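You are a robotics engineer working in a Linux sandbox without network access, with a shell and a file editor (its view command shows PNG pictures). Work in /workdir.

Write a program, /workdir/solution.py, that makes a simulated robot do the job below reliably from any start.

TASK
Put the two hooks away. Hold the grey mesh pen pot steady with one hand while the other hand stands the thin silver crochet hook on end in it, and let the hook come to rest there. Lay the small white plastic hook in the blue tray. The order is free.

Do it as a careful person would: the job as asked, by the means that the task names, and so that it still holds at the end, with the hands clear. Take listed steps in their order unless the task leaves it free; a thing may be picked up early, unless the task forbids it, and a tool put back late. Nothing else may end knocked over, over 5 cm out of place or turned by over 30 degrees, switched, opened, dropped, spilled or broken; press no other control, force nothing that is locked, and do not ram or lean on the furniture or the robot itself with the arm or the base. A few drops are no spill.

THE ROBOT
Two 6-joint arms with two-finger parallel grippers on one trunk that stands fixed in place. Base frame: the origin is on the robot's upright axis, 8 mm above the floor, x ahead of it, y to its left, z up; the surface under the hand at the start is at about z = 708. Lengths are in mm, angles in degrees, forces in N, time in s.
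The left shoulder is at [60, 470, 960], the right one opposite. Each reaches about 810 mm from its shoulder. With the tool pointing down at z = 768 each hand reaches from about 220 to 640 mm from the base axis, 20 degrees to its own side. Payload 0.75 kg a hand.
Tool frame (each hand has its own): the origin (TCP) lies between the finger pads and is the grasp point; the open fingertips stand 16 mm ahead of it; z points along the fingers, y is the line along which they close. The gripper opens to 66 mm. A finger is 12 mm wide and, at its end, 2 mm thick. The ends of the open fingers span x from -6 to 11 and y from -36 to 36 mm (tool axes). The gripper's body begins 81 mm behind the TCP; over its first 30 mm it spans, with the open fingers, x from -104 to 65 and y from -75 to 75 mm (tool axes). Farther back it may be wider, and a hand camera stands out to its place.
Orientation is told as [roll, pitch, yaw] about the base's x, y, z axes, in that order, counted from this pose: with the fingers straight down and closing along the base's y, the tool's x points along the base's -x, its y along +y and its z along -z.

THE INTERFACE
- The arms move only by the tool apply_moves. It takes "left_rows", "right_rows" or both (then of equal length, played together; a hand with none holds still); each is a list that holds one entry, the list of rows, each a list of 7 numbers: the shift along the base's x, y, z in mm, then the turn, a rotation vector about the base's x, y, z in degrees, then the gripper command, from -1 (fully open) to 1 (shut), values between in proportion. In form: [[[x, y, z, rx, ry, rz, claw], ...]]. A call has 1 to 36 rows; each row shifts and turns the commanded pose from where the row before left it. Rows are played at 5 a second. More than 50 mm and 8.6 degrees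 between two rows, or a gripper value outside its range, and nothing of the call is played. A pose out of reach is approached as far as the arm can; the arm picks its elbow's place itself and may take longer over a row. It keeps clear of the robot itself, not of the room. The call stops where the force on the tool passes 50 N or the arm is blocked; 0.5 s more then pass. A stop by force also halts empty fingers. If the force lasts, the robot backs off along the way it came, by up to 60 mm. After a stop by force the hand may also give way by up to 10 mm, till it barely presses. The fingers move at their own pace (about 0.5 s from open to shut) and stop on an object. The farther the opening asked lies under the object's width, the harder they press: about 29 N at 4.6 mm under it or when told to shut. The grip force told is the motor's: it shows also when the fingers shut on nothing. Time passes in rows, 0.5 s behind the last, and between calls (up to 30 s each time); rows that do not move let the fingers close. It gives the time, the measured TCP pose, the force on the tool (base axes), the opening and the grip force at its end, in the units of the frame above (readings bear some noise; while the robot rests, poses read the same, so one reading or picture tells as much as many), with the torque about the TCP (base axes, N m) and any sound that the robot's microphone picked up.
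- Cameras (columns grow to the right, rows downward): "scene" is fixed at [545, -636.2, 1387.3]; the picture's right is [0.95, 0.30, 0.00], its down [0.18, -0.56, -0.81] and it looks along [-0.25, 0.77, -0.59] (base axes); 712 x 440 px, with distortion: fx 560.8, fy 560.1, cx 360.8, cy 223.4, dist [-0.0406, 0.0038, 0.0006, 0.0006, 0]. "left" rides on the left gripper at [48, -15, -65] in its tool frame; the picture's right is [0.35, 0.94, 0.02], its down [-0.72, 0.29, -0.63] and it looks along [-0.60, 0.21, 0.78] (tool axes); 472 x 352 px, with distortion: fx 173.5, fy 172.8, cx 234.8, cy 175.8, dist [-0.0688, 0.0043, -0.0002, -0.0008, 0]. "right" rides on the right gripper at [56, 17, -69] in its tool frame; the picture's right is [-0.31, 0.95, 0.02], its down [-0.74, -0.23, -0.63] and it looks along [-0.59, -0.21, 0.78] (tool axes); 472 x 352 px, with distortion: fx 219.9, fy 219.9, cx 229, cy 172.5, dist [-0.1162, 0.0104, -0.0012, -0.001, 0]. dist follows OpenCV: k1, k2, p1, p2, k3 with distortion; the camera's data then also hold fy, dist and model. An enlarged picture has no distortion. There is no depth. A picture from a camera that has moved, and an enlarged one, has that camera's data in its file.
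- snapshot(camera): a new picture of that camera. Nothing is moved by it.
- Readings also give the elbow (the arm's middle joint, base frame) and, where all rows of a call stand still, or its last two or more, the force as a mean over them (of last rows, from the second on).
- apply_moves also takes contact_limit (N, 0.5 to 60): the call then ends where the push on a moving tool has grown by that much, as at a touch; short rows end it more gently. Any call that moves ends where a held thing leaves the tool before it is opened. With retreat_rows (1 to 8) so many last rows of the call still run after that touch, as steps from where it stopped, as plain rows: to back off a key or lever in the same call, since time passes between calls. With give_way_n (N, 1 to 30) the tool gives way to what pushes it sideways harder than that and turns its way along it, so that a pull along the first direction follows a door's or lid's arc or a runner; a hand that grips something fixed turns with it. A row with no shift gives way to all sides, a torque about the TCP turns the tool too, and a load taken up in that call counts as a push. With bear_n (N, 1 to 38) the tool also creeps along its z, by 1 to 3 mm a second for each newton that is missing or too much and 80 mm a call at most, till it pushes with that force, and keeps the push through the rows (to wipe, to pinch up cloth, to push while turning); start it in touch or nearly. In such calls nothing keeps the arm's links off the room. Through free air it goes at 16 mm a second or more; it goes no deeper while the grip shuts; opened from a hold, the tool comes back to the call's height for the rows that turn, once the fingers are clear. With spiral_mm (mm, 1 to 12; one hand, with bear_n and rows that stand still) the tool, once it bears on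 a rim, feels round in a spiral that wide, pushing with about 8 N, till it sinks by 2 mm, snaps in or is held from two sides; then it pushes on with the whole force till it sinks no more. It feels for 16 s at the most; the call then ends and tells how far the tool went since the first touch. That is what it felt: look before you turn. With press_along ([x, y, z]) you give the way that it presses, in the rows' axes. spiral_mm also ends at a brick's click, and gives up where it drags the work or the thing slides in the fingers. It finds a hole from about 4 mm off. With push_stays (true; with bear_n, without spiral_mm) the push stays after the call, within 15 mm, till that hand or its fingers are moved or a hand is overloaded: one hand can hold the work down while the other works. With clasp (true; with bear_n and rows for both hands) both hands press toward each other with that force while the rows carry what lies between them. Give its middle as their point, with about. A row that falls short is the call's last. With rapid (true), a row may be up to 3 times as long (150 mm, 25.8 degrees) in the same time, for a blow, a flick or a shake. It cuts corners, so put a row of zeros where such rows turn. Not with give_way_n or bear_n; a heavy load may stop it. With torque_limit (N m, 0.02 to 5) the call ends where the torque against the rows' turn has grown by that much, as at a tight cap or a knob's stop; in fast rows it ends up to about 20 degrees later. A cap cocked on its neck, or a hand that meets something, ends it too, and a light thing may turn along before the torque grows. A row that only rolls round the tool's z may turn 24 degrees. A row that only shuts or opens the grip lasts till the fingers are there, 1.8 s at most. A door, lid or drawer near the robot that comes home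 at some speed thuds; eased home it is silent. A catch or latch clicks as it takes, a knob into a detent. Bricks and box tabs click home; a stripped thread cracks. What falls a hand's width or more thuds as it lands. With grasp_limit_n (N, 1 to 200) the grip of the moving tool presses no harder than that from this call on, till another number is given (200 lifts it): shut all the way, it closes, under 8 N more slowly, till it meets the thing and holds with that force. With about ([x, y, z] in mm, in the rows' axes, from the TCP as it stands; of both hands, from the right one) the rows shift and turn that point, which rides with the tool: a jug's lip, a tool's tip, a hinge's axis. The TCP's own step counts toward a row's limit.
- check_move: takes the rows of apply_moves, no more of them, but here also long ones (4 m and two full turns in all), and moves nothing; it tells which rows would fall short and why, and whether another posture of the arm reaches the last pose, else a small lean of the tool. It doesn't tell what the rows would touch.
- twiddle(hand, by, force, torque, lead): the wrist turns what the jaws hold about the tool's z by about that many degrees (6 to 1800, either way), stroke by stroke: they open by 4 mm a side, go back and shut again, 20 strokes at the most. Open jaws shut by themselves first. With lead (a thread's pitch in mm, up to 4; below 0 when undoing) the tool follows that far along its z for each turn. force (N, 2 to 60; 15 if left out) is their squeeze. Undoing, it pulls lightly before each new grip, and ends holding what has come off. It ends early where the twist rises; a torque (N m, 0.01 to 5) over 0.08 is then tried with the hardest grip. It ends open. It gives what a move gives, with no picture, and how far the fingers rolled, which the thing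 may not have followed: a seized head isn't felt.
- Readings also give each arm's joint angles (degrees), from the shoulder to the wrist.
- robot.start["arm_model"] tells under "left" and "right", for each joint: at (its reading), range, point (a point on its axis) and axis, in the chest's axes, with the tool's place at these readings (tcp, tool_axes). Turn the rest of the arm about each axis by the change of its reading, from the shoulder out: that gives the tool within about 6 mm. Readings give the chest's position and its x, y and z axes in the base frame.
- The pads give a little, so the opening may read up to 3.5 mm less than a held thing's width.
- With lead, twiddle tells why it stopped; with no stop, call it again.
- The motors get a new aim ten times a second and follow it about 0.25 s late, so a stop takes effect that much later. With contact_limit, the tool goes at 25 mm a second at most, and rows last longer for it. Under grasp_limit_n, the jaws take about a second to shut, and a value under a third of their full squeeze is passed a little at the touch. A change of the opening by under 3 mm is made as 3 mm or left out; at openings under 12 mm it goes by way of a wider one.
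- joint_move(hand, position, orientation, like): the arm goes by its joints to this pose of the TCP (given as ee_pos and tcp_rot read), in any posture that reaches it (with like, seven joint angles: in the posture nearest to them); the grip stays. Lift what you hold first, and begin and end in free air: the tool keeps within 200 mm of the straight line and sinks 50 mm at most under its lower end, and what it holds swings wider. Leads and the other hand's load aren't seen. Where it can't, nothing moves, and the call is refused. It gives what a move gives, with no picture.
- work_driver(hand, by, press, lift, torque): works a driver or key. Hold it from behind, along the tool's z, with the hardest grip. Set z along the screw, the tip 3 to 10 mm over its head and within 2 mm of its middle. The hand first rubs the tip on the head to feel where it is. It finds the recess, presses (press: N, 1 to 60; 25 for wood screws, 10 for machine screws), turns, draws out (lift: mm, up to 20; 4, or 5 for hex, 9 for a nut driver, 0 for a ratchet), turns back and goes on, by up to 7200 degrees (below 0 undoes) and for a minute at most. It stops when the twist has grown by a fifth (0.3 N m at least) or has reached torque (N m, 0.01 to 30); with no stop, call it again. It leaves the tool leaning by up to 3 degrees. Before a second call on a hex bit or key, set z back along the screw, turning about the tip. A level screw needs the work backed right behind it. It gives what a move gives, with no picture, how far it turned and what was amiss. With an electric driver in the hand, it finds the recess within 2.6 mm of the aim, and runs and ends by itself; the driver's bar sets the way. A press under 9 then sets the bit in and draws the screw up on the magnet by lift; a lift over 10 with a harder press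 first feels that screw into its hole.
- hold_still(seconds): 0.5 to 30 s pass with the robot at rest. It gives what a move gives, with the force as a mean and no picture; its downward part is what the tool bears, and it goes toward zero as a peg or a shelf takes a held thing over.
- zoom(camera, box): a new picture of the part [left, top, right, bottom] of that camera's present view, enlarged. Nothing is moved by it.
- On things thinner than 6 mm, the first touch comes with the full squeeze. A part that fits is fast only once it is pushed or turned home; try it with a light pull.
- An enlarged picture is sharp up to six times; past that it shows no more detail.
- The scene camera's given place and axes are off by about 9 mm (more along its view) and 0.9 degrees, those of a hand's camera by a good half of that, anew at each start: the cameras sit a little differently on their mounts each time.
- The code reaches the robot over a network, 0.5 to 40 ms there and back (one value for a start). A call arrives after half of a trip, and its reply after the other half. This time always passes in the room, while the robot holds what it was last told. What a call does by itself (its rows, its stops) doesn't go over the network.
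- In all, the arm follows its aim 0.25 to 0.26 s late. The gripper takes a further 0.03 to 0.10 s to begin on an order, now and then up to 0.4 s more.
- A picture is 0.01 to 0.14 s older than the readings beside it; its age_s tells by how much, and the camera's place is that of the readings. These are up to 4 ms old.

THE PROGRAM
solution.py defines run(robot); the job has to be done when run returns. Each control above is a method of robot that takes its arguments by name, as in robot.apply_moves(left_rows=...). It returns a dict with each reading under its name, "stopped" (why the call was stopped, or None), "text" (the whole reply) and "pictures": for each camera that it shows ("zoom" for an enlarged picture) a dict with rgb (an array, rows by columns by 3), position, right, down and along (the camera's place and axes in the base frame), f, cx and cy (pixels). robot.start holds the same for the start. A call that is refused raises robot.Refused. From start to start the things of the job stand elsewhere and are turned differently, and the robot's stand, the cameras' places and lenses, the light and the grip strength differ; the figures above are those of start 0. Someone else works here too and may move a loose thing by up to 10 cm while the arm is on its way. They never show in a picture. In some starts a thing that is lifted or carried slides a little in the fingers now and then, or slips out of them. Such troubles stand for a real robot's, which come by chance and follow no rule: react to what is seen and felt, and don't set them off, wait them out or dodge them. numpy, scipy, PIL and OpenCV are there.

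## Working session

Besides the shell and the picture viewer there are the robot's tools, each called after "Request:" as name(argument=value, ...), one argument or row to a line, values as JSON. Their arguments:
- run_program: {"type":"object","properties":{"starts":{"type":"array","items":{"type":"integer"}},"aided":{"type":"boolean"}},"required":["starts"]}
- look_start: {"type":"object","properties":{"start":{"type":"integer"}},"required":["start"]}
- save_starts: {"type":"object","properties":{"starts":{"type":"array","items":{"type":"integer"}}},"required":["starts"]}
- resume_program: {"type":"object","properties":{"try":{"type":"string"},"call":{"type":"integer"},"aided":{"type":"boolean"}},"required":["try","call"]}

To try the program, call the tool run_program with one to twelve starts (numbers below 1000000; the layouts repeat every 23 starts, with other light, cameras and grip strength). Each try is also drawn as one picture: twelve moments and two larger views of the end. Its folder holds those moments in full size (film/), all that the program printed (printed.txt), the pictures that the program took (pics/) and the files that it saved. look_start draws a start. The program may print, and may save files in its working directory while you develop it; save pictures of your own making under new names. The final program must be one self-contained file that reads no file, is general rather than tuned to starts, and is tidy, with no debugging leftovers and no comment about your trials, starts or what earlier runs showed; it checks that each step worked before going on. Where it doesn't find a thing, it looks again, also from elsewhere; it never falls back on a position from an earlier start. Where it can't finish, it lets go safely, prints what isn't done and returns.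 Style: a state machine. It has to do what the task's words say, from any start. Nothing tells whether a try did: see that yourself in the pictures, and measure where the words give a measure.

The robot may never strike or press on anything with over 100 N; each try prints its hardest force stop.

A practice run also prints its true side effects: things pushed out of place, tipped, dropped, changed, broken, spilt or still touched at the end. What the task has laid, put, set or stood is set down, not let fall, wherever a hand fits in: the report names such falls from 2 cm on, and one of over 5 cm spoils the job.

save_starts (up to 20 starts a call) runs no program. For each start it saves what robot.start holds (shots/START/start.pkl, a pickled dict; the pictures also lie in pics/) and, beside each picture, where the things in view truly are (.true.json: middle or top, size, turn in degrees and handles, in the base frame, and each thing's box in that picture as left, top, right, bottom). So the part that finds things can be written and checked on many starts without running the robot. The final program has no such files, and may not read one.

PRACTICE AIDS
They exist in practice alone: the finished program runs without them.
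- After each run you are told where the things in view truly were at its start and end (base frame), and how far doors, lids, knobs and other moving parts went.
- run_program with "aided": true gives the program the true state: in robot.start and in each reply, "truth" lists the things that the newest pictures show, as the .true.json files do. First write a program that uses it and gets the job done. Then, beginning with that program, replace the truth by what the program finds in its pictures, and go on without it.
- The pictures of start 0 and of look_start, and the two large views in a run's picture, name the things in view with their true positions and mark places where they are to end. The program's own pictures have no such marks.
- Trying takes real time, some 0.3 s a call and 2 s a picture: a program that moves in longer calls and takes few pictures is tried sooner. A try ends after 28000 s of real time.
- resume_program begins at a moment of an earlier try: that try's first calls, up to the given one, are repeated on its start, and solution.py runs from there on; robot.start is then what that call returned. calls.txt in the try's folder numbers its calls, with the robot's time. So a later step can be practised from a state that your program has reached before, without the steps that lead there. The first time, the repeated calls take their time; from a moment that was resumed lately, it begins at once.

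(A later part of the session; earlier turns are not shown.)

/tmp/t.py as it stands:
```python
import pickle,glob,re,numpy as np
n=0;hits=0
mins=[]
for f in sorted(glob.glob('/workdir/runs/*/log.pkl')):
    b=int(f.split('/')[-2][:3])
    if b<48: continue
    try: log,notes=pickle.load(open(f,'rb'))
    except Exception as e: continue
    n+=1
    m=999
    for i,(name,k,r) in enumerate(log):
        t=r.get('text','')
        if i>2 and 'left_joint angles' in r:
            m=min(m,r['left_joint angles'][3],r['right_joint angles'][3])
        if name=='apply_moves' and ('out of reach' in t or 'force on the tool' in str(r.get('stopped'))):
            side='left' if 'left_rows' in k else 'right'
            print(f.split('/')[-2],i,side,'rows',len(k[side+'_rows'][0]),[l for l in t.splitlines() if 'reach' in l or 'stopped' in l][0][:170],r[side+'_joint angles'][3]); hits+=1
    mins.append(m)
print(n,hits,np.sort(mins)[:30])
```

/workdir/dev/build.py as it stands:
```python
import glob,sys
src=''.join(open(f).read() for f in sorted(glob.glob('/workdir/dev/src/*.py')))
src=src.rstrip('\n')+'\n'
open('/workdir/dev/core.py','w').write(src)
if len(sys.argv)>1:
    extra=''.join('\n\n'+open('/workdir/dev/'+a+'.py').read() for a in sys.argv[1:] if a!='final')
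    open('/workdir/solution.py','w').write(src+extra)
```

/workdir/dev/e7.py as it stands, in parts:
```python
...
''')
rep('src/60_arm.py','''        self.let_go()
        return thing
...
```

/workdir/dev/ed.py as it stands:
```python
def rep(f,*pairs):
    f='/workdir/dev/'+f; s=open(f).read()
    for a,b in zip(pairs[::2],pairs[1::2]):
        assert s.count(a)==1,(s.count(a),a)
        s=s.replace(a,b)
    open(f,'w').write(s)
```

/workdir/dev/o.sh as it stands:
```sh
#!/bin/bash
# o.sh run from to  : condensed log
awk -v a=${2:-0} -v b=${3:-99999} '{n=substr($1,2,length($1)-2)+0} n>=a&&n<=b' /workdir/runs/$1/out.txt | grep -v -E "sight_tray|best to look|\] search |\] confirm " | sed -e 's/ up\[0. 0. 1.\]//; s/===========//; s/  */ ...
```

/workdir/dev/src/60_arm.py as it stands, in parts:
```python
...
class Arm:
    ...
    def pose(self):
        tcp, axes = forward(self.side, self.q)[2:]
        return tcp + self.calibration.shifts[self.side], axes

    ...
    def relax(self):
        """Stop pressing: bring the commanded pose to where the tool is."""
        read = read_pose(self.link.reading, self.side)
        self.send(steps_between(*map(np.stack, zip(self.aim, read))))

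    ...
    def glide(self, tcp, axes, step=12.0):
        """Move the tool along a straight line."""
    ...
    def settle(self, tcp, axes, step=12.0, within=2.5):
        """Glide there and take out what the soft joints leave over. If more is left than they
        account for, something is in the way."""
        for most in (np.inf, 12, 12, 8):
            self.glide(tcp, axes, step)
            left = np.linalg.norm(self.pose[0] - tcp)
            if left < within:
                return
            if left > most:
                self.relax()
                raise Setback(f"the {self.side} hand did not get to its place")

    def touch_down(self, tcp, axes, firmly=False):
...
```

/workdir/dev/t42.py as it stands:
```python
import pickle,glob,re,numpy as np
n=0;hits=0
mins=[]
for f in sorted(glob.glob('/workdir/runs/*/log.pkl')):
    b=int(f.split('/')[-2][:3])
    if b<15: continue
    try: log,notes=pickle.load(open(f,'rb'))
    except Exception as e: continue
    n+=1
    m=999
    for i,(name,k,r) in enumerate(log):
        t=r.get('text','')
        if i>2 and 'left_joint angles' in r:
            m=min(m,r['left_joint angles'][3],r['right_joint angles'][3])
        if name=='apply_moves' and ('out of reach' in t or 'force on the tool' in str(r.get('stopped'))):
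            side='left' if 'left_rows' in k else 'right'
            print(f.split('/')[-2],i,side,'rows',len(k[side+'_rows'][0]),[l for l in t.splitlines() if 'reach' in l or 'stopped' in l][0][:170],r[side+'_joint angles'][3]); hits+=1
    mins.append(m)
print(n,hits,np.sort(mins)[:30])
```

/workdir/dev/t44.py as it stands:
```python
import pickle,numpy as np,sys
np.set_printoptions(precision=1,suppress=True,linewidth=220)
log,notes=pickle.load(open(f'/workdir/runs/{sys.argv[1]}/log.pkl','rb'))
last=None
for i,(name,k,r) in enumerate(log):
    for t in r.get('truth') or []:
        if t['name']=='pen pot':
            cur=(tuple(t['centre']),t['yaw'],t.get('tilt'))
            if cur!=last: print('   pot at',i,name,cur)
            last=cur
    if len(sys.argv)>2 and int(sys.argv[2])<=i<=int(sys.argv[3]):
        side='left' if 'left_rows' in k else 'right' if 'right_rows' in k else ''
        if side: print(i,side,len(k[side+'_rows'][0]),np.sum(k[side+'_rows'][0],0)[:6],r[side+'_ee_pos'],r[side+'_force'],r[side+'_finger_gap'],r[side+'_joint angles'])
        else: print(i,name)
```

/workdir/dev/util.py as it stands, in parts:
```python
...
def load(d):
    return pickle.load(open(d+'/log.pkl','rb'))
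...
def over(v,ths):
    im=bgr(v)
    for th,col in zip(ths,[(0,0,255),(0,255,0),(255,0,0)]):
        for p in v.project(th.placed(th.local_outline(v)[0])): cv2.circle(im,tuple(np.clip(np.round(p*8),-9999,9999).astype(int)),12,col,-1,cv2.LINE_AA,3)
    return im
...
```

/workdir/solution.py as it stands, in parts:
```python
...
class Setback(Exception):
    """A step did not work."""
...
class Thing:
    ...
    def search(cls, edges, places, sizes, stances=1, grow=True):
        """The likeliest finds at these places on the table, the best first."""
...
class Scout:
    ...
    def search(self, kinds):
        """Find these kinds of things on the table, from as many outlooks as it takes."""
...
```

```bash
cd /workdir/dev; python3 build.py final; sed 's/if b<15/if b<48/' t42.py > /tmp/t.py; python3 /tmp/t.py; for s in 3104 68 3102 3101; do echo == $s; grep -h -E '!! [a-z_]*_(pot|hook) |FAULT|touch_down|recover' ../runs/048_start$s/out.txt | sed 's/  */ /g' | cut -c1-200; python3 t44.py 048_start$s | sed 's/   pot at //; s/apply_moves //; s/\.0//g; s/[(),]//g' | tr '\n' '|'; echo; done
```

```text
4 0 [28.3 28.4 38.4 41.1]
== 3104
[86] touch_down True off [-0.3 -0.6 2. ] steps [ 3. 3. 3.1 1.6 -0. -0. ] F [5.2 5. 4.1 4.5 3.8 6.2 9.2]
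[105] FAULT rim
[111] !! fetch_pot -> Setback the left hand did not get to its place
[114] recover -> State.SURVEY =========== t=182.1
[151] touch_down True off [ 1.8 -2.2 -1.5] steps [ 8.3 2.6 2.7 2.1 1.8 0.7 0.9 0.4 0.1 0.1 -0.2 0.1 -0.1] F [ 4.6 6.3 5.2 4.8 5.2 7.1 7.1 8. 10.4 13.7 12.8 15.2 7.3]
[169] !! hold_pot -> Setback the pen pot is no longer under the hand
[170] recover -> State.SURVEY =========== t=246.7
[217] touch_down True off [ 1.5 0.9 -2.4] steps [13.2 2.7 2.3 2. 3.7 2.1 0.2 -0.2] F [ 6.2 5.7 5.2 5.3 5.7 6.7 8.6 16.6]
[236] touch_down True off [ 1.2 -0.5 1.1] steps [ 4.9 3.9 2. 2. 0.9 3.6 2.1 2.3 0.8 0.6 -0. ] F [5.1 3.2 3.2 2.7 3.4 3.8 3.8 2.9 2.7 4.9 8. 8.5]
[290] touch_down True off [ 1. 0.2 -2.5] steps [ 7.3 1.5 2.6 4.1 1. 1.2 0.3 0.5 0.1 0.3 0.3 0.1 -0. 0.2 -0.2] F [ 5.3 5.5 5.7 3.3 4.1 6.7 7.9 8.6 9.6 10.3 11.8 13.8 15. 15.8 6.2]
0 start 626 269 866 75 0|109 630 270 869 76 4|110 629 269 867 75 2|111 629 269 868 75 2|112 627 270 866 74 0|135 628 269 866 72 0|136 628 269 872 72 1|137 483 76 893 72 1|138 483 75 885 72 1|139 479 73 876 72 1|140 480 73 873 72 1|141 481 73 871 72 1|142 481 73 869 72 1|143 481 73 867 71 1|144 482 72 867 71 1|145 482 72 866 72 0|147 483 72 866 72 0|167 441 151 866 72 0|200 440 149 866 69 1|208 440 149 866 69 0|218 440 149 866 70 0|272 441 149 866 68 0|273 441 150 873 68 1|274 627 266 889 68 2|275 629 270 884 68 0|276 627 268 877 68 1|277 627 268 875 68 1|278 626 268 873 68 1|279 626 268 869 68 1|280 627 268 868 68 1|281 628 267 867 68 1|282 629 267 867 68 1|284 629 267 866 69 1|285 630 267 866 69 0|287 630 268 866 69 0|288 630 268 866 70 0|290 628 270 866 70 0|291 626 271 866 70 0|
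== 68
[86] touch_down True off [ 1.7 -0.8 1.5] steps [ 3.4 2.5 2.5 2.8 3.1 1.5 0.3 -0.2] F [ 5.5 6. 5.8 4.8 5.6 5.8 6.3 10.9 10.4]
[104] FAULT rim
[109] !! fetch_pot -> Setback the left hand did not get to its place
[113] recover -> State.SURVEY =========== t=172.9
[145] touch_down True off [ 1.5 -1.2 -1.5] steps [ 4.4 2. 1.3 1.9 2.8 3.5 1.9 1.7 -0.1 -0. ] F [ 4.8 3.3 3.7 4.9 5.2 3.9 5.2 5.1 5.9 13.8]
[163] !! hold_pot -> Setback the pen pot is no longer under the hand
[163] recover -> State.SURVEY =========== t=232.7
[200] touch_down True off [-0.6 -0.8 -1. ] steps [8.1 3.4 2.3 1.9 2.4 0.1] F [ 4.2 3.8 4.5 5.5 9.4 13.5]
[232] !! pick_crochet_hook -> Setback the crochet hook is not where it was seen
[237] recover -> State.SURVEY =========== t=316.1
[320] touch_down True off [ 0.5 -0. -1.7] steps [12.7 3. 2.5 2.4 3.2 2.3 0.2 0.1] F [ 5.4 5.9 6.6 6.3 5.6 7.2 12. 15.1]
[323] !! stand_crochet_hook -> Setback the left arm stopped in row 6 (left hand): the held thing left the tool; the commanded pose is now the measured one
[332] recover -> State.SURVEY =========== t=441.0
[380] touch_down True off [ 0.5 -0.9 -2.1] steps [12. 1.2 3.5 1.7 2.6 2.3 1.5 0.1] F [ 3.8 5.8 5.2 5.7 5.9 6. 10. 15.1]
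[394] touch_down True off [-1.3 -1.4 3.4] steps [2.3 2.6 3. 2.4 0.5 0.2] F [6.1 7. 5.5 6. 6.5 7.2 9.3]
[429] !! return_pot -> Setback the left hand did not get to its place
[433] recover -> State.SURVEY =========== t=593.1
[468] touch_down True off [ 1.5 -2.4 -1.5] steps [ 7.7 2.3 2.6 2.6 2.3 1.8 -0. 0.1 -0. -0. -0.1] F [ 4.7 4.6 5. 3.8 4.2 5.5 6.8 10.2 12.2 13.4 10. ]
0 start 626 269 866 75 0|107 631 268 867 75 2|108 629 273 866 73 0|109 629 273 866 74 0|110 629 274 866 74 0|133 628 273 867 72 2|134 628 274 877 72 1|135 474 75 886 72 1|136 474 73 882 73 2|137 474 74 880 73 2|138 474 73 879 73 2|139 475 73 877 73 2|140 475 72 874 73 2|141 474 73 871 73 2|142 474 73 869 73 2|143 474 73 867 73 2|144 475 73 867 73 2|145 476 72 867 73 2|147 476 71 866 73 0|161 528 144 866 73 0|191 527 144 866 74 0|192 529 142 885 74 0|193 476 77 879 75 0|194 476 76 884 75 0|195 475 74 876 75 1|196 475 74 872 74 1|197 475 74 870 74 1|198 475 74 868 74 1|199 476 74 866 74 0|201 475 75 866 74 0|228 476 74 867 76 1|233 476 74 866 76 1|234 475 75 866 75 0|303 474 76 866 76 0|319 474 75 866 76 0|322 474 76 866 76 0|323 474 75 866 76 0|329 473 76 866 76 0|362 471 71 867 84 1|388 471 71 866 84 1|393 471 71 866 84 0|402 472 71 866 84 0|404 471 71 866 84 0|454 474 69 866 80 0|455 473 71 872 80 1|456 630 271 891 79 1|457 633 275 886 80 0|458 631 272 878 79 0|459 632 272 876 79 0|460 632 272 873 79 0|461 631 271 870 79 0|462 631 272 868 79 0|463 632 272 866 79 0|464 633 272 866 79 1|465 634 271 867 78 1|467 635 271 867 78 1|469 634 272 867 78 1|470 636 273 866 76 0|
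== 3102
[83] touch_down True off [ 1.3 -1.1 1.3] steps [ 2.5 2.8 1.9 2.7 1.5 -0. 0.1] F [ 5. 4.4 5.2 5.1 5.4 6.9 9.9 13. ]
[102] FAULT rim
[126] touch_down True off [-1. -0.5 -1.6] steps [9.5 3.7 2. 2.4 2.8 2.8 0.6 0.1] F [ 5.5 3.2 3.7 4.1 4.7 5.1 7. 13. ]
[143] touch_down True off [ 0.9 0.6 -0.5] steps [3.7 3.9 2.7 3.3 2. 2.8 0.4 0.8 0.2] F [4.7 4.5 5.7 4.7 4.2 5.3 5. 7.5 7.3 9.2]
0 start 393 -62 834 159 0|107 391 -66 834 158 0|108 386 -72 836 154 3|112 386 -72 835 154 3|118 385 -72 835 154 3|123 385 -72 835 154 2|127 385 -73 835 154 2|141 385 -73 834 153 1|142 385 -74 834 153 0|153 387 -71 834 154 0|154 389 -69 834 154 0|155 391 -67 834 154 0|156 389 -69 834 154 0|
== 3101
[83] touch_down True off [ 1.2 -1.1 1.4] steps [ 3. 2. 2.6 2.4 3. 0.1 -0.2] F [ 5.7 5.6 5.2 4.8 5.9 6.6 8.5 12.1]
[101] !! hold_pot -> Setback the pen pot is no longer under the hand
[101] recover -> State.SURVEY =========== t=164.6
[123] FAULT rim
[145] touch_down True off [0.8 0.1 2.4] steps [12.4 2.5 2.6 2.5 1.3 0.2 0.1 -0. ] F [ 5.2 5.5 6.5 6.4 9.4 14.2 23.2 20.8]
[163] touch_down True off [ 1.1 -1.3 3.5] steps [3.7 2.4 3. 2.6 2.6 2.3 1.9 2.2 0.6 0.6] F [3.3 5.6 6.4 5.7 5.5 6.2 6.2 5.8 6.6 6.9 8.8]
0 start 282 -87 784 -130 0|99 290 -30 784 -131 0|100 294 -3 784 -131 0|128 293 -5 784 -131 1|129 290 -11 788 -132 8|133 290 -11 789 -133 8|143 290 -11 789 -133 9|163 291 -11 788 -133 8|165 291 -11 788 -132 8|173 291 -9 787 -132 5|174 292 -8 786 -132 3|175 293 -7 785 -132 2|176 291 -11 784 -133 0|
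```

```bash
cd /workdir/dev; python3 t44.py 048_start68 420 433 | grep -v "pot at" | cut -c1-190; ./o.sh 048_start68 416 456 | grep -v examine | cut -c1-170; python3 - <<'EOF'
import pickle
for s in (3104,68):
    log,_=pickle.load(open(f'/workdir/runs/048_start{s}/log.pkl','rb'))
    print([(i,side,r[side+'_joint angles'][3],max(map(abs,r[side+'_force']))) for i,(n,k,r) in enumerate(log) for side in('left','right') if side+'_rows' in k and r[side+'_joint angles'][3]<33])
EOF
```

```text
420 left 10 [-37.  -16.2 -41.3  11.8  -7.3  43.9] [439.1, 87.4, 957.3] [-15.5, 21.2, -5.4] 65.9 [52.6, 46.8, 0.0, 39.1, -20.5, 100.9, -69.2]
421 left 1 [-1.4 -1.5  3.8  0.1  0.3  0.1] [437.4, 86.3, 960.4] [-16.7, 23.1, -5.9] 65.9 [52.8, 47.5, 0.0, 37.3, -20.6, 102.5, -69.3]
422 zoom
423 left 2 [0. 0. 0. 0. 0. 0.] [437.1, 86.1, 960.4] [-4.1, 6.0, 0.5] 28.0 [52.8, 47.5, 0.0, 37.2, -20.5, 102.5, -69.2]
424 left 1 [-3.7  1.  -2.8 -0.9 -0.4 -0.3] [434.9, 87.4, 939.8] [19.0, -25.0, 2.8] 28.0 [52.8, 47.5, 0.0, 41.2, -20.0, 99.8, -68.6]
425 left 1 [ 0.1 -0.5  9.5 -0.8 -1.1  0.1] [434.3, 86.3, 946.2] [19.6, -25.2, 3.3] 28.0 [53.0, 46.5, 0.0, 41.8, -20.2, 99.3, -68.0]
426 left 1 [ 1.2 -0.2  5.  -0.4 -0.3  0.1] [433.9, 85.3, 949.8] [0.3, -0.6, -7.3] 28.0 [53.1, 46.3, 0.0, 41.5, -20.3, 99.5, -68.0]
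427 left 8 [  0.7   2.7 -40.2   0.4   0.8  -0. ] [431.8, 87.8, 916.3] [9.7, -12.9, -1.2] 28.0 [53.0, 45.3, 0.0, 49.7, -19.8, 92.5, -65.6]
428 left 1 [ 4.8 -1.3 -4.5  0.8  0.3 -0.1] [436.1, 85.7, 928.2] [-15.8, 20.6, -4.4] 28.0 [52.8, 45.5, 0.0, 46.9, -19.8, 94.1, -66.5]
429 left 1 [-2.5  1.4  0.3 -0.6 -0.2 -0.1] [435.4, 86.8, 919.5] [9.9, -13.9, 3.9] 28.0 [52.8, 45.6, 0.0, 48.4, -19.8, 92.8, -66.2]
430 left 6 [ 0.6  0.3 45.3  0.1 -0.2  0.2] [436.1, 86.9, 967.1] [-11.5, 16.1, -6.1] 28.0 [52.8, 45.6, 0.0, 39.3, -20.3, 101.2, -68.9]
431 left 5 [-0.2 -0.1 29.9 -0.   0.   0.2] [436.4, 86.7, 1003.5] [-16.7, 22.2, -7.8] 28.0 [52.8, 47.7, 0.0, 28.3, -21.1, 108.9, -71.9]
432 left 18 [-231.2  263.4   13.2  -25.3   -1.2   77.8] [207.5, 350.2, 1020.7] [6.5, -8.1, 5.2] 28.0 [41.9, -31.9, 0.0, 126.8, -2.8, 85.4, 3.2]
433 left 2 [0. 0. 0. 0. 0. 0.] [207.4, 350.2, 1020.6] [5.1, -6.3, 4.5] 65.9 [41.8, -31.9, 0.0, 126.9, -2.6, 85.4, 3.3]
[416] rod_in_pot left -> True 
[416] survey -> State.CHOOSE t=568.1
[416] choose -> State.RETURN_POT t=568.1
[416] best to grasp the pen pot -> <pose [444.4 86.6 918.8] z[ 0.1 0.2 -1. ] gap28 cost0.9> 
[416] best to see the pen pot -> <pose [ 475.5 104.7 1002.4] z[ 0.2 -0. -1. ] gap66 cost2.8> 
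[419] best to grasp the pen pot -> <pose [439.2 88.5 915. ] z[ 0.2 0.3 -0.9] gap28 cost0.9> 
[422] last_look left Pot -> <pen pot [471.2 74.4 866.3] yaw0 s102.3 sc0.62 err [0.2 3.4 0.3]> 
[426] reach_for left Pot 45 -> <pose [436. 89.1 915. ] z[ 0.2 0.3 -0.9] gap28 cost0.9> q[-52.6 46.1 41.4 18.8 99.8 69.4]
[429] !! return_pot -> Setback the left hand did not get to its place
[433] recover -> State.SURVEY t=593.1
[435] follow_tray scene -> True [542.6 416.7 815.1] L128.5 err [1.6 0.7 1.1]
[437] best to see the pen pot -> <pose [ 461.3 64.5 1005. ] z[ 0.3 -0.1 -0.9] gap66 cost11.2> 
[440] in_pot left <crochet hook [477.1 97.4 882. ] yaw88 up[1. 0. 0.3] s103.5 sc0.58 err [ 2.1 -2.6 1. ]>
[441] rod_in_pot left -> True 
[441] survey -> State.CHOOSE t=607.8
[441] choose -> State.RETURN_POT t=607.8
[441] best to grasp the pen pot -> <pose [484.1 32.6 918.8] z[ 0.6 -0. -0.8] gap28 cost1.3> 
[441] best to see the pen pot -> <pose [ 445.1 80.3 1001.7] z[ 0.2 -0.3 -0.9] gap66 cost2.2> 
[444] best to grasp the pen pot -> <pose [465. 33. 916.8] z[ 0.6 -0.2 -0.8] gap28 cost0.4> 
[448] last_look left Pot -> <pen pot [470.9 69.3 863.4] yaw0 s102.6 sc0.64 err [-0.1 -1.7 -2.6]> 
[451] reach_for left Pot 45 -> <pose [464.8 31.7 913.8] z[ 0.6 -0.2 -0.8] gap28 cost0.4> q[-55.7 30.5 76. 35.4 46.5 -59.4]
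[454] close_on 15 -> None gap 6.2 at [466.1 32. 914.2]
[(302, 'left', 28.8, 27.1), (303, 'left', 28.4, 26.8)]
[(205, 'left', 29.4, 22.0), (431, 'left', 28.3, 22.2)]
```

```bash
cd /workdir/dev; python3 - <<'EOF'
from ed import rep
rep('src/60_arm.py',
'''        """Glide there and take out what the soft joints leave over. If more is left than they
        account for, something is in the way."""
        for most in (np.inf, 12, 12, 8):
            self.glide(tcp, axes, step)
            left = np.linalg.norm(self.pose[0] - tcp)
            if left < within:
                return
            if left > most:
                self.relax()
                raise Setback(f"the {self.side} hand did not get to its place")
''','''        """Glide there and take out what the soft joints leave over. A tool that is far off and
        hardly follows such a correction has met something."""
        for correction in range(4):
            before = self.pose[0]
            self.glide(tcp, axes, step)
            off, gone = np.linalg.norm([tcp, before] - self.pose[0], axis=1)
            if off < within or (correction and off > max(12, 2 * gone)):
                break
        if off > 8:
            self.relax()
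            raise Setback(f"the {self.side} hand did not get to its place")
''')
EOF
python3 build.py final; python3 lint.py /workdir/solution.py; python3 build.py devlog trace
cat > r.sh <<'EOF'
#!/bin/bash
# r.sh batch: setbacks, touch-downs that ended high or took long, the pot's largest tilt and way
sed "s/if b<15/if b!=$((10#$1))/" t42.py > /tmp/t.py; python3 /tmp/t.py
for d in ../runs/$1_start*; do n=$(basename $d); echo "== $n"; grep -h touch_down $d/out.txt | sed 's/  */ /g' | python3 -c "
import sys,re
for l in sys.stdin:
    off=re.search(r'off \[([^\]]*)\]',l)[1].split(); F=max(map(float,re.search(r'F \[([^\]]*)\]',l)[1].split()))
    if float(off[2])>4 or F>20 or 'False' in l: print(l.strip()[:200])"
python3 t44.py $n | python3 -c "
import sys,re
v=[list(map(float,re.findall(r'-?[\d.]+',l))) for l in sys.stdin]
print('pot tilt max',max(x[5] for x in v),'jumps',[(int(b[0]),round(((a[1]-b[1])**2+(a[2]-b[2])**2)**.5)) for a,b in zip(v,v[1:]) if ((a[1]-b[1])**2+(a[2]-b[2])**2)>36],'turn',v[-1][4]-v[0][4])"
done
EOF
chmod +x r.sh
```

```text
undefined set()
unused ['__getitem__', '__lt__']
unused attrs []
unknown self attrs set()
long [] lines 2048
```

Request:
run_program(
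  starts=[91,275903,2001,60,2004,1014],
  aided=true,
)

```text
start 91: the program ran to its end; ended at 648 s after 528 calls; force stops 0; side effects: none; picture: runs/049_start91/film.png
truly, at the start (base frame, mm): pen pot middle [626.0, 269.0, 866.0], turned 75.0 degrees; crochet hook middle [403.0, 573.0, 817.0], turned -2.0 degrees; pot top [626.0, 269.0, 818.0], turned 75.0 degrees; white printed hook middle [355.0, 481.0, 830.0], turned -153.0 degrees; blue parts tray top [541.0, 416.0, 817.0], turned -79.0 degrees; blue parts tray middle [541.0, 416.0, 828.0], turned 11.0 degrees; kitchen scale tare button middle [634.0, 505.0, 835.0], slid to -0.0 (shut 0.0, open 2.0); press plug middle [694.0, 373.0, 859.0], turned 7.0 degrees; plate cleaner bottle middle [631.0, 748.0, 934.0], turned -112.0 degrees
truly, at the end (base frame, mm): pen pot middle [623.0, 269.0, 866.0], turned 69.0 degrees; crochet hook middle [634.0, 294.0, 880.0], turned -66.0 degrees; pot top [623.0, 269.0, 818.0], turned 69.0 degrees; white printed hook middle [542.0, 416.0, 834.0], turned -153.0 degrees; blue parts tray top [541.0, 416.0, 817.0], turned -79.0 degrees
truly, parts that move: kitchen scale tare button slides from 0 (shut) to 2 (open) mm: -0 at the start, -0 to -0 on the way, -0 at the end; press handle slides from 0 (shut) to 47 (open) mm: -0 at the start, -0 to -0 on the way, -0 at the end; dryer heat dial turns from 0 (shut) to 90 (open) degrees: 0 at the start, 0 to 0 on the way, 0 at the end; press heater switch turns from -12 (shut) to 12 (open) degrees: -12 at the start, -12 to -12 on the way, -12 at the end; dryer lid turns from 0 (shut) to 100 (open) degrees: -0 at the start, -0 to -0 on the way, -0 at the end; plate cleaner bottle trigger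 turns from 0 (shut) to 20 (open) degrees: -0 at the start, -0 to -0 on the way, -0 at the end; dryer start key slides from 0 (shut) to 2 (open) mm: -0 at the start, -0 to -0 on the way, -0 at the end; brass insert slides from 0 (shut) to 6 (open) mm: 0 at the start, 0 to 0 on the way, 0 at the end
Setback in PICK_WHITE_HOOK: the white hook is not in the fingers.
Setback in FETCH_POT: no better place was found for the pen pot.

start 275903: the program ran to its end; ended at 287 s after 186 calls; force stops 0; side effects: none; picture: runs/049_start275903/film.png
truly, at the start (base frame, mm): pen pot middle [241.0, 41.0, 769.0], turned 117.0 degrees; crochet hook middle [377.0, 397.0, 727.0], turned 85.0 degrees; pot top [241.0, 41.0, 728.0], turned 117.0 degrees; white printed hook middle [372.0, 279.0, 738.0], turned -165.0 degrees; blue parts tray top [387.0, 144.0, 727.0], turned 109.0 degrees; press heater switch middle [495.0, -17.0, 757.0], turned to -12.0 degrees (shut -12.0, open 12.0); press handle middle [557.0, -96.0, 862.0], slid to -0.0 (shut 0.0, open 43.0); blue parts tray middle [387.0, 144.0, 737.0], turned -161.0 degrees; press cord middle [527.0, 71.0, 744.0]; blue mounting block middle [421.0, -171.0, 734.0], turned 44.0 degrees; insert press middle [548.0, -77.0, 828.0], turned -2.0 degrees; press plug middle [523.0, 171.0, 765.0], turned -2.0 degrees; plate cleaner bottle trigger middle [509.0, 498.0, 899.0], turned to -0.0 degrees (shut 0.0, open 20.0); dryer plug middle [610.0, 168.0, 765.0], turned -2.0 degrees; plate cleaner bottle middle [480.0, 506.0, 833.0], turned 165.0 degrees; kitchen scale tare button middle [472.0, 302.0, 743.0], slid to -0.0 (shut 0.0, open 2.0)
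truly, at the end (base frame, mm): pen pot middle [240.0, 39.0, 769.0], turned 118.0 degrees; crochet hook middle [240.0, 64.0, 783.0], turned 93.0 degrees; pot top [240.0, 39.0, 728.0], turned 118.0 degrees; white printed hook middle [389.0, 143.0, 742.0], turned -166.0 degrees; blue parts tray top [387.0, 144.0, 727.0], turned 109.0 degrees; blue parts tray middle [387.0, 144.0, 737.0], turned -161.0 degrees; brass insert middle [421.0, -171.0, 746.0], slid to 0.0 (shut 0.0, open 5.0); kitchen scale tare button middle [472.0, 302.0, 743.0], slid to -0.0 (shut 0.0, open 2.0); blue mounting block middle [421.0, -171.0, 734.0], turned 44.0 degrees; plate cleaner bottle trigger middle [509.0, 498.0, 899.0], turned to -0.0 degrees (shut 0.0, open 20.0); plate cleaner bottle middle [480.0, 506.0, 833.0], turned 165.0 degrees; press plug middle [523.0, 171.0, 765.0], turned -2.0 degrees; spool dryer middle [572.0, -319.0, 761.0], turned -2.0 degrees; light strip switch middle [542.0, -489.0, 779.0], turned to 12.0 degrees (shut -12.0, open 12.0); kitchen scale middle [564.0, 338.0, 733.0], turned -101.0 degrees; heat key middle [540.0, -513.0, 776.0], slid to -0.0 (shut 0.0, open 1.0)
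truly, parts that move: press heater switch turns from -12 (shut) to 12 (open) degrees: -12 at the start, -12 to -12 on the way, -12 at the end; press handle slides from 0 (shut) to 43 (open) mm: -0 at the start, -0 to -0 on the way, -0 at the end; plate cleaner bottle trigger turns from 0 (shut) to 20 (open) degrees: -0 at the start, -0 to -0 on the way, -0 at the end; kitchen scale tare button slides from 0 (shut) to 2 (open) mm: -0 at the start, -0 to -0 on the way, -0 at the end; dryer start key slides from 0 (shut) to 1 (open) mm: -0 at the start, -0 to -0 on the way, -0 at the end; dryer lid turns from 0 (shut) to 100 (open) degrees: -0 at the start, -0 to -0 on the way, -0 at the end; dryer heat dial turns from 0 (shut) to 90 (open) degrees: 0 at the start, 0 to 0 on the way, 0 at the end; brass insert slides from 0 (shut) to 5 (open) mm: 0 at the start, 0 to 0 on the way, 0 at the end
Setback in PICK_WHITE_HOOK: the white hook is no longer under the hand.

start 2001: the program ran to its end; ended at 334 s after 220 calls; force stops 0; side effects: none; picture: runs/049_start2001/film.png
truly, at the start (base frame, mm): pen pot middle [298.0, -66.0, 758.0], turned -126.0 degrees; crochet hook middle [622.0, 141.0, 710.0], turned -93.0 degrees; pot top [298.0, -66.0, 712.0], turned -126.0 degrees; white printed hook middle [523.0, 180.0, 723.0], turned 51.0 degrees; blue parts tray top [450.0, 9.0, 710.0], turned 156.0 degrees; blue parts tray middle [450.0, 9.0, 720.0], turned -114.0 degrees; press handle middle [461.0, -350.0, 842.0], slid to -0.0 (shut 0.0, open 42.0); kitchen scale tare button middle [651.0, 12.0, 726.0], slid to -0.0 (shut 0.0, open 2.0); plate cleaner bottle trigger middle [819.0, 123.0, 877.0], turned to -0.0 degrees (shut 0.0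, open 20.0); plate cleaner bottle middle [806.0, 149.0, 814.0], turned 117.0 degrees; press plug middle [598.0, -127.0, 747.0], turned -41.0 degrees
truly, at the end (base frame, mm): pen pot middle [304.0, -69.0, 758.0], turned -136.0 degrees; crochet hook middle [302.0, -78.0, 763.0], turned -103.0 degrees; pot top [304.0, -69.0, 712.0], turned -136.0 degrees; white printed hook middle [454.0, 7.0, 727.0], turned 50.0 degrees; blue parts tray top [450.0, 9.0, 710.0], turned 156.0 degrees; dryer start key middle [319.0, -423.0, 747.0], slid to -0.0 (shut 0.0, open 1.0); dryer heat dial middle [239.0, -516.0, 757.0], turned to 0.0 degrees (shut 0.0, open 90.0); blue mounting block middle [346.0, -375.0, 717.0], turned -41.0 degrees; press handle middle [461.0, -350.0, 842.0], slid to -0.0 (shut 0.0, open 42.0); spool dryer middle [335.0, -528.0, 743.0], turned -41.0 degrees; dryer lid middle [358.0, -542.0, 783.0], turned to -0.0 degrees (shut 0.0, open 100.0); insert press middle [466.0, -330.0, 809.0], turned -41.0 degrees; grey filament spool middle [361.0, -545.0, 736.0], turned -121.0 degrees; purple mounting block middle [485.0, -471.0, 717.0], turned -41.0 degrees
truly, parts that move: press handle slides from 0 (shut) to 42 (open) mm: -0 at the start, -0 to -0 on the way, -0 at the end; kitchen scale tare button slides from 0 (shut) to 2 (open) mm: -0 at the start, -0 to -0 on the way, -0 at the end; plate cleaner bottle trigger turns from 0 (shut) to 20 (open) degrees: -0 at the start, -0 to -0 on the way, -0 at the end; dryer start key slides from 0 (shut) to 1 (open) mm: -0 at the start, -0 to -0 on the way, -0 at the end; dryer heat dial turns from 0 (shut) to 90 (open) degrees: 0 at the start, 0 to 0 on the way, 0 at the end; dryer lid turns from 0 (shut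) to 100 (open) degrees: -0 at the start, -0 to -0 on the way, -0 at the end; light strip switch turns from -12 (shut) to 12 (open) degrees: 12 at the start, 12 to 12 on the way, 12 at the end; heat key slides from 0 (shut) to 1 (open) mm: -0 at the start, -0 to -0 on the way, -0 at the end
Setback in STAND_CROCHET_HOOK: the left arm stopped in row 6 (left hand): the held thing left the tool; the commanded pose is now the measured one.

start 60: the program ran to its end; ended at 270 s after 176 calls; force stops 0; side effects: none; picture: runs/049_start60/film.png
truly, at the start (base frame, mm): pen pot middle [462.0, -26.0, 856.0], turned 111.0 degrees; crochet hook middle [432.0, 442.0, 808.0], turned -107.0 degrees; pot top [462.0, -26.0, 809.0], turned 111.0 degrees; white printed hook middle [342.0, 319.0, 821.0], turned -178.0 degrees; blue parts tray top [520.0, 177.0, 808.0], turned 20.0 degrees; plate cleaner bottle trigger middle [583.0, 501.0, 994.0], turned to -0.0 degrees (shut 0.0, open 20.0); plate cleaner bottle middle [554.0, 516.0, 923.0], turned 152.0 degrees; kitchen scale tare button middle [591.0, 298.0, 825.0], slid to -0.0 (shut 0.0, open 2.0); blue parts tray middle [520.0, 177.0, 820.0], turned 110.0 degrees; dryer heat dial middle [687.0, -418.0, 860.0], turned to 0.0 degrees (shut 0.0, open 90.0); heat key middle [764.0, -564.0, 862.0], slid to -0.0 (shut 0.0, open 2.0); home key middle [767.0, -591.0, 862.0], slid to -0.0 (shut 0.0, open 2.0); light strip switch middle [763.0, -538.0, 864.0], turned to 12.0 degrees (shut -12.0, open 12.0); print key middle [771.0, -643.0, 861.0], slid to -0.0 (shut 0.0, open 2.0); press plug middle [651.0, 171.0, 849.0], turned 5.0 degrees; model dial middle [788.0, -552.0, 871.0], turned to 0.0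 degrees (shut 0.0, open 90.0)
truly, at the end (base frame, mm): pen pot middle [465.0, -26.0, 856.0], turned 106.0 degrees; crochet hook middle [494.0, -30.0, 872.0], turned -6.0 degrees; pot top [465.0, -26.0, 809.0], turned 106.0 degrees; white printed hook middle [520.0, 175.0, 825.0], turned 166.0 degrees; blue parts tray top [520.0, 177.0, 808.0], turned 20.0 degrees; plate cleaner bottle middle [554.0, 516.0, 923.0], turned 152.0 degrees; plate cleaner bottle trigger middle [583.0, 501.0, 994.0], turned to -0.0 degrees (shut 0.0, open 20.0); blue parts tray middle [520.0, 177.0, 820.0], turned 110.0 degrees; kitchen scale tare button middle [591.0, 298.0, 825.0], slid to -0.0 (shut 0.0, open 2.0)
truly, parts that move: plate cleaner bottle trigger turns from 0 (shut) to 20 (open) degrees: -0 at the start, -0 to -0 on the way, -0 at the end; kitchen scale tare button slides from 0 (shut) to 2 (open) mm: -0 at the start, -0 to -0 on the way, -0 at the end; dryer heat dial turns from 0 (shut) to 90 (open) degrees: 0 at the start, 0 to 0 on the way, 0 at the end; heat key slides from 0 (shut) to 2 (open) mm: -0 at the start, -0 to -0 on the way, -0 at the end; home key slides from 0 (shut) to 2 (open) mm: -0 at the start, -0 to -0 on the way, -0 at the end; light strip switch turns from -12 (shut) to 12 (open) degrees: 12 at the start, 12 to 12 on the way, 12 at the end; print key slides from 0 (shut) to 2 (open) mm: -0 at the start, -0 to -0 on the way, -0 at the end; model dial turns from 0 (shut) to 90 (open) degrees: 0 at the start, 0 to 0 on the way, 0 at the end

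start 2004: the program ran to its end; ended at 248 s after 171 calls; force stops 0; side effects: none; picture: runs/049_start2004/film.png
truly, at the start (base frame, mm): pen pot middle [369.0, -120.0, 873.0], turned 8.0 degrees; crochet hook middle [350.0, 376.0, 821.0], turned -61.0 degrees; pot top [369.0, -120.0, 822.0], turned 8.0 degrees; white printed hook middle [337.0, 157.0, 835.0], turned 132.0 degrees; blue parts tray top [476.0, 144.0, 822.0], turned -165.0 degrees; blue parts tray middle [475.0, 144.0, 833.0], turned -75.0 degrees; press heater switch middle [586.0, -77.0, 854.0], turned to -12.0 degrees (shut -12.0, open 12.0); kitchen scale tare button middle [542.0, 268.0, 838.0], slid to -0.0 (shut 0.0, open 2.0); press cord middle [611.0, 24.0, 839.0]; press plug middle [595.0, 133.0, 863.0], turned 4.0 degrees; press handle middle [664.0, -157.0, 970.0], slid to -0.0 (shut 0.0, open 48.0); plate cleaner bottle middle [556.0, 556.0, 938.0], turned -168.0 degrees; insert press middle [652.0, -137.0, 933.0], turned 4.0 degrees; kitchen scale middle [629.0, 334.0, 828.0], turned -86.0 degrees; blue mounting block middle [591.0, -270.0, 829.0], turned 4.0 degrees
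truly, at the end (base frame, mm): pen pot middle [368.0, -120.0, 873.0], turned 9.0 degrees; crochet hook middle [364.0, -91.0, 888.0], turned -38.0 degrees; white printed hook middle [475.0, 142.0, 840.0], turned 133.0 degrees; blue parts tray top [476.0, 144.0, 822.0], turned -165.0 degrees; blue parts tray middle [476.0, 144.0, 833.0], turned -75.0 degrees; kitchen scale tare button middle [542.0, 268.0, 838.0], slid to -0.0 (shut 0.0, open 2.0); plate cleaner bottle middle [556.0, 556.0, 938.0], turned -168.0 degrees; blue mounting block middle [591.0, -270.0, 829.0], turned 4.0 degrees
truly, parts that move: press heater switch turns from -12 (shut) to 12 (open) degrees: -12 at the start, -12 to -12 on the way, -12 at the end; kitchen scale tare button slides from 0 (shut) to 2 (open) mm: -0 at the start, -0 to -0 on the way, -0 at the end; press handle slides from 0 (shut) to 48 (open) mm: -0 at the start, -0 to -0 on the way, -0 at the end; dryer lid turns from 0 (shut) to 100 (open) degrees: -0 at the start, -0 to -0 on the way, -0 at the end; dryer heat dial turns from 0 (shut) to 90 (open) degrees: 0 at the start, 0 to 0 on the way, 0 at the end

start 1014: the program ran to its end; ended at 291 s after 190 calls; force stops 0; side effects: none; picture: runs/049_start1014/film.png
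truly, at the start (base frame, mm): pen pot middle [411.0, -107.0, 869.0], turned 72.0 degrees; crochet hook middle [437.0, 359.0, 819.0], turned 151.0 degrees; pot top [411.0, -107.0, 820.0], turned 72.0 degrees; white printed hook middle [332.0, 411.0, 832.0], turned -7.0 degrees; blue parts tray top [406.0, 129.0, 819.0], turned -91.0 degrees; blue parts tray middle [406.0, 129.0, 830.0], turned -1.0 degrees; kitchen scale tare button middle [560.0, 259.0, 836.0], slid to -0.0 (shut 0.0, open 2.0); plate cleaner bottle trigger middle [604.0, 543.0, 1009.0], turned to -0.0 degrees (shut 0.0, open 20.0); plate cleaner bottle middle [574.0, 556.0, 936.0], turned 156.0 degrees; press heater switch middle [617.0, -64.0, 852.0], turned to -12.0 degrees (shut -12.0, open 12.0); kitchen scale middle [636.0, 338.0, 826.0], turned -77.0 degrees; press plug middle [624.0, 146.0, 861.0], turned 5.0 degrees; press cord middle [642.0, 37.0, 837.0]; blue mounting block middle [569.0, -265.0, 827.0], turned 37.0 degrees; press handle middle [696.0, -143.0, 969.0], slid to -0.0 (shut 0.0, open 48.0); lid middle [670.0, 511.0, 859.0], turned -45.0 degrees
truly, at the end (base frame, mm): pen pot middle [498.0, -106.0, 869.0], turned 70.0 degrees; crochet hook middle [505.0, -80.0, 884.0], turned -47.0 degrees; pot top [498.0, -106.0, 820.0], turned 70.0 degrees; white printed hook middle [407.0, 127.0, 836.0], turned -8.0 degrees; blue parts tray top [406.0, 129.0, 819.0], turned -91.0 degrees; blue parts tray middle [406.0, 129.0, 830.0], turned -1.0 degrees; kitchen scale tare button middle [560.0, 259.0, 836.0], slid to -0.0 (shut 0.0, open 2.0)
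truly, parts that move: kitchen scale tare button slides from 0 (shut) to 2 (open) mm: -0 at the start, -0 to -0 on the way, -0 at the end; plate cleaner bottle trigger turns from 0 (shut) to 20 (open) degrees: -0 at the start, -0 to -0 on the way, -0 at the end; press heater switch turns from -12 (shut) to 12 (open) degrees: -12 at the start, -12 to -12 on the way, -12 at the end; press handle slides from 0 (shut) to 48 (open) mm: -0 at the start, -0 to -0 on the way, -0 at the end; dryer lid turns from 0 (shut) to 100 (open) degrees: -0 at the start, -0 to -0 on the way, -0 at the end; dryer heat dial turns from 0 (shut) to 90 (open) degrees: 0 at the start, 0 to 0 on the way, 0 at the end; brass insert slides from 0 (shut) to 6 (open) mm: 0 at the start, 0 to 0 on the way, 0 at the end; dryer start key slides from 0 (shut) to 2 (open) mm: -0 at the start, -0 to -0 on the way, -0 at the end
Setback in HOLD_POT: the pen pot is no longer under the hand.
```

```bash
cd /workdir/dev; python3 build.py final; ./r.sh 049
```

```text
6 0 [30.4 32.  39.  39.1 42.3 46.8]
== 049_start1014
pot tilt max 0.0 jumps [(105, 84)] turn -2.0
== 049_start2001
[197] touch_down True off [ 0.6 -1.9 6.8] steps [ 3.1 1.5 -0.2 -0.2 -0. -0.1 -0.1 0.1 -0. 0.2 0.4] F [ 5.1 6.1 6.5 8.2 9.6 9.8 11.4 12.2 14.7 13.7 14.8 6. ]
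pot tilt max 0.0 jumps [] turn -10.0
== 049_start2004
pot tilt max 0.0 jumps [] turn 1.0
== 049_start275903
[151] touch_down True off [ 0.2 0.1 -0.7] steps [11.5 3.2 3.4 2. 2.2 1.7 0.2 -0. ] F [ 7. 7.8 8. 8. 8.4 17.2 32.4 17.8]
pot tilt max 0.0 jumps [] turn 1.0
== 049_start60
[136] touch_down True off [ 0. 0.4 -2.5] steps [ 9.6 2.8 2.1 3. 2.4 2.1 2.2 0.2 -0. ] F [ 7.9 6.5 6.6 6.2 7.5 8.2 10.2 20.8 17.3]
pot tilt max 1.0 jumps [] turn -5.0
== 049_start91
pot tilt max 1.0 jumps [(193, 245), (495, 241)] turn -6.0
```

```bash
cd /workdir/dev; ./o.sh 049_start91 55 440 | grep -v "examine\|best to see\|follow_tray" | cut -c1-190 | head -70; python3 - <<'EOF'
import pickle
log,_=pickle.load(open('/workdir/runs/049_start91/log.pkl','rb'))
for nm in ('white printed hook','crochet hook'):
    last=None;out=[]
    for i,(n,k,r) in enumerate(log[:430]):
        for t in r.get('truth') or []:
            if t['name']==nm:
                cur=(tuple(map(int,t['centre'])),t['yaw'])
                if cur!=last: out.append((i,*cur))
                last=cur
    print(nm,out[:12])
EOF
sed -n 119,148p src/80_plans.py
```

```text
[60] survey -> State.CHOOSE t=86.8
[60] choose -> State.PICK_WHITE_HOOK t=86.8
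[60] best to grasp the white hook -> <pose [371.4 496.9 841.5] z[ 0.1 -0.2 -1. ] gap24 cost7.2> 
[64] best to grasp the white hook -> <pose [362.7 485.3 872.7] z[ 0. 0. -1.] gap37 cost1.8> 
[67] last_look left WhiteHook -> <white hook [352.8 480.1 837.7] yaw-155 up[-1. 0. 0.] s105.0 sc0.67 err [-2.2 -0.9 7.7]> 
[70] reach_for left WhiteHook 45 -> <pose [356.7 482. 872.7] z[ 0. 0. -1.] gap37 cost1.8> q[ 1.9 -3.6 125.7 0.3 57.8 -23.4]
[72] !! close_on <white hook [352.8 480.1 837.7] yaw-155 up[-1. 0. 0.] s105.0 sc0.67 err [-2.2 -0.9 7.7]> 20 -> Setback the white hook is not in the fingers
[72] !! pick_white_hook -> Setback the white hook is not in the fingers
[78] recover -> State.SURVEY t=140.6
[84] survey -> State.CHOOSE t=144.7
[84] choose -> State.PICK_WHITE_HOOK t=144.7
[84] best to grasp the white hook -> <pose [376.5 486.7 842.5] z[ 0. -0. -1.] gap24 cost7.2> 
[87] best to grasp the white hook -> <pose [371.1 498.6 841.5] z[ 0.1 -0.2 -1. ] gap24 cost7.2> 
[90] last_look left WhiteHook -> <white hook [354.5 480.8 829.5] yaw-153 s105.0 sc0.84 err [-0.5 -0.2 -0.5]> 
[93] reach_for left WhiteHook 45 -> <pose [370.7 497.2 841.5] z[ 0.1 -0.2 -1. ] gap24 cost7.2> q[ 10.7 0.8 127.9 -12.7 49. -98.2]
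[95] close_on 20 -> None gap 3.4 at [370. 498.1 839.7]
[96] pick_white_hook -> State.LAY_WHITE_HOOK t=168.4
[96] best to reach into the tray -> <pose [556.4 434.6 842.7] z[ 0.1 -0.2 -1. ] gap21 cost3.6> 
[112] touch_down True off [ 0.9 -0.1 0.4] steps [ 2.6 1.6 3. 1.6 3.3 2.4 2.2 2.6 2.5 0.8 -0. ] F [5.7 5.9 5.7 4.5 5.1 4.4 5.3 5.1 6.1 6.1 6.8 8.7]
[117] lay_white_hook -> State.SURVEY t=191.6
[132] survey -> State.CHOOSE t=201.4
[132] choose -> State.LAY_BACK_CROCHET_HOOK t=201.4
[132] best to grasp the crochet hook -> <pose [511. 508.9 829.1] z[ 0.2 -0.4 -0.9] gap24 cost0.9> 
[135] best to grasp the crochet hook -> <pose [514.8 491.7 831.8] z[-0. 0.1 -1. ] gap24 cost0.9> 
[138] last_look left CrochetHook -> <crochet hook [494. 547.6 816.3] yaw114 s105.0 sc0.79 err [-1. 1.6 -0.7]> 
[140] reach_for left CrochetHook 35 -> <pose [517.8 494.9 831.8] z[-0. 0.1 -1. ] gap24 cost0.9> q[ 0.5 29.2 88. 6.4 65.5 63.4]
[149] touch_down True off [-0.1 1. -4. ] steps [11.9 3.3 2.8 2.4 2.7 2.7 2.4 0.1 0.2] F [ 5.5 6. 6. 5.7 6. 5.5 7.3 9.5 14.2]
[150] close_on 200 -> None gap 4.0 at [517.9 495.4 827.8]
[151] best to lay the hook back -> <pose [429. 521.5 827.8] z[-0. 0.1 -1. ] gap22 cost0.3> 
[155] peek above rod err [-0.8 0.3 0.2] [847.0, 853.0] pot [626.0, 269.0, 866.0] 75.0 0 gap 4.0
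[164] touch_down True off [1. 0.5 0.6] steps [2.8 2.7 1.6 2.6 3.6 2. 2.2 0.2] F [ 5.5 5.5 5.2 5.1 5.6 5.2 5.8 7.6 13.6]
[169] lay_back_crochet_hook -> State.SURVEY t=257.8
[176] survey -> State.CHOOSE t=264.3
[176] choose -> State.FETCH_POT t=264.3
[176] best to grasp the pen pot -> <pose [608.9 232.4 918.1] z[ 0.6 -0.3 -0.8] gap28 cost0.1> 
[179] best to grasp the pen pot -> <pose [607.9 237.4 915.2] z[ 0.6 -0.3 -0.8] gap28 cost0.2> 
[182] last_look left Pot -> <pen pot [624.6 270.7 862. ] yaw0 s102.3 sc0.65 err [-1.4 1.7 -4. ]> 
[187] reach_for left Pot 45 -> <pose [608.9 236. 912.2] z[ 0.6 -0.3 -0.8] gap28 cost0.2> q[-21.4 26.7 83.4 -11.7 31.1 16.7]
[191] close_on 15 -> None gap 5.0 at [610.9 237.8 912.2]
[207] touch_down True off [ 1.5 -2. -4.8] steps [10.2 3.5 2.9 1.6 2.4 2.8 0.1 0.1 0.1 0.2 0.1 0.2 -0.1] F [ 5.2 4.6 3.9 5. 6.3 4.8 6.4 8.7 9.3 12.4 12.7 15.6 7.2]
[212] fetch_pot -> State.SURVEY t=309.3
[276] survey -> State.CHOOSE t=355.7
[276] choose -> State.FETCH_POT t=355.7
[276] !! fetch_pot -> NoWay no better place was found for the pen pot
[276] recover -> State.LOOK_AROUND t=355.7
[289] look_around -> State.SURVEY t=379.7
[350] survey -> State.CHOOSE t=426.6
[350] choose -> State.HOLD_POT t=426.6
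[350] best to grasp the pen pot -> <pose [511.2 46.1 922.1] z[ 0.6 0.3 -0.8] gap28 cost1.9> 
[353] best to grasp the pen pot -> <pose [512.8 34.2 923.4] z[ 0.6 0.3 -0.8] gap28 cost1.6> 
[356] last_look right Pot -> <pen pot [493.6 67.4 863.1] yaw0 s104.5 sc0.69 err [ 1.6 -0.6 -2.9]> 
[358] reach_for right Pot 35 -> <pose [512.8 33.8 920.4] z[ 0.6 0.3 -0.8] gap28 cost1.6> q[ 52.8 47.6 46.6 -19. 50.1 30.6]
[363] close_on 7 -> None gap 3.1 at [512.6 34.3 920.7]
[363] hold_pot -> State.PICK_CROCHET_HOOK t=450.0
[363] best to grasp the crochet hook -> <pose [432.5 518.2 830.2] z[-0.1 0.3 -1. ] gap24 cost1.6> 
[367] best to grasp the crochet hook -> <pose [430.7 518.7 830.2] z[-0.1 0.3 -1. ] gap24 cost1.6> 
[371] last_look left CrochetHook -> <crochet hook [407.2 568.7 816.3] yaw117 s104.5 sc0.66 err [ 2.2 -3.3 -0.7]> 
[374] reach_for left CrochetHook 35 -> <pose [435. 514.9 830.2] z[-0.1 0.3 -1. ] gap24 cost1.6> q[ -1.6 20.5 105.5 17.5 64. 51.9]
[383] touch_down True off [-0. 0.6 -2. ] steps [10.8 2.7 2.1 2. 3. 2.7 1.4 -0. 0.1] F [ 6.3 5.7 6. 5.7 6.4 6.2 9.2 13. 17. ]
[384] close_on 200 -> None gap 4.0 at [434. 514.6 828. ]
[385] pick_crochet_hook -> State.STAND_CROCHET_HOOK t=470.8
[385] best to stand the crochet hook in the pot -> <pose [512.3 111.1 937.1] z[-0.1 -1. -0.2] gap34 cost1.7> 
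[391] peek above rod err [0.7 2.1 0.7] [943.0, 1076.0] pot [491.0, 69.0, 866.0] 74.0 0 gap 4.0
[400] touch_down True off [-0.7 -0.4 2.7] steps [ 4.4 3.8 1.9 3.4 3.8 2.2 0.8 -0. ] F [4.7 4. 4.5 4.5 4.2 3.8 4. 4.8 6.6]
[407] stand_crochet_hook -> State.RELEASE_POT t=502.0
[413] release_pot -> State.SURVEY t=513.3
white printed hook [(0, (355, 481, 830), -153.0), (96, (355, 483, 870), -153.0), (97, (538, 417, 865), -153.0), (98, (539, 416, 863), -153.0), (99, (541, 418, 870), -153.0), (101, (542, 417, 857), -153.0), (102, (542, 417, 854), -153.0), (103, (541, 417, 853), -153.0), (104, (541, 417, 850), -153.0), (105, (542, 417, 848), -153.0), (106, (542, 417, 845), -153.0), (107, (542, 417, 842), -153.0)]
crochet hook [(0, (403, 573, 817), -2.0), (94, (495, 546, 817), -6.0), (150, (495, 546, 817), -5.0), (151, (494, 546, 838), -5.0), (152, (400, 572, 844), -2.0), (153, (402, 571, 850), -2.0), (156, (406, 572, 834), -3.0), (157, (406, 572, 832), -3.0), (158, (405, 572, 829), -3.0), (159, (405, 572, 827), -3.0), (160, (405, 572, 825), -3.0), (161, (405, 572, 821), -3.0)]
def rim_grasps(arm, pot, depth=10.0):
    """Poses in which one finger is inside of the pot's rim and the other outside."""
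    around, flip, lean = choices(np.arange(0, 360, 15) * DEG, (-np.pi / 2, np.pi / 2),
                                 np.arange(-30, 61, 10) * DEG)
    axes = pinch_axes(around + flip, lean, 0.0)
    rim = pot.mouth + level(around) * (Pot.RADIUS - 0.04) * pot.size
    tips = rim + axes[:, :, 2] * (0.8 * depth / np.cos(lean))[:, None] - UP * 0.2 * depth
    cost = lack(-lean / DEG, -45, -62)
    return Poses(tips - axes @ TIP, axes, 28.0, cost).weighed(arm, 35, (pot.NAME,))


def place_for_pot(room, pot):
    """A bare place on the table that both hands reach well, with a clear way there."""
    places = places_round(pot.foot, 320, 10)
    shifts = np.pad(places - pot.foot, ((0, 0), (0, 1))) * np.linspace(0.4, 1, 7)[:, None, None]
    free = room.clearance(pot.balls() + shifts[..., None, :], ("table", pot.NAME)).min(0)
    cost = (lack(room.bare(places[:, :2]), 80, 50) + lack(free, 25, 5)
            + lack(-reaches(places).max(0), -680, -770) + np.linalg.norm(shifts[-1], axis=1) / 100)
    if not np.isfinite(cost.min()) or np.linalg.norm(shifts[-1, cost.argmin()]) < 30:
        raise NoWay("no better place was found for the pen pot")
    return places[cost.argmin()]


def plan_pot_move(arm, pot, place):
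    """The grasps of the pot, each with the cost of setting it down at this place as well."""
    grasps = rim_grasps(arm, pot, depth=16.0).ranked(200)
    there = Poses(grasps.tcp + place - pot.foot, grasps.axes, grasps.gap, grasps.cost)
    return Poses(grasps.tcp, grasps.axes, grasps.gap, there.weighed(arm, 35, (pot.NAME,)).cost)
```

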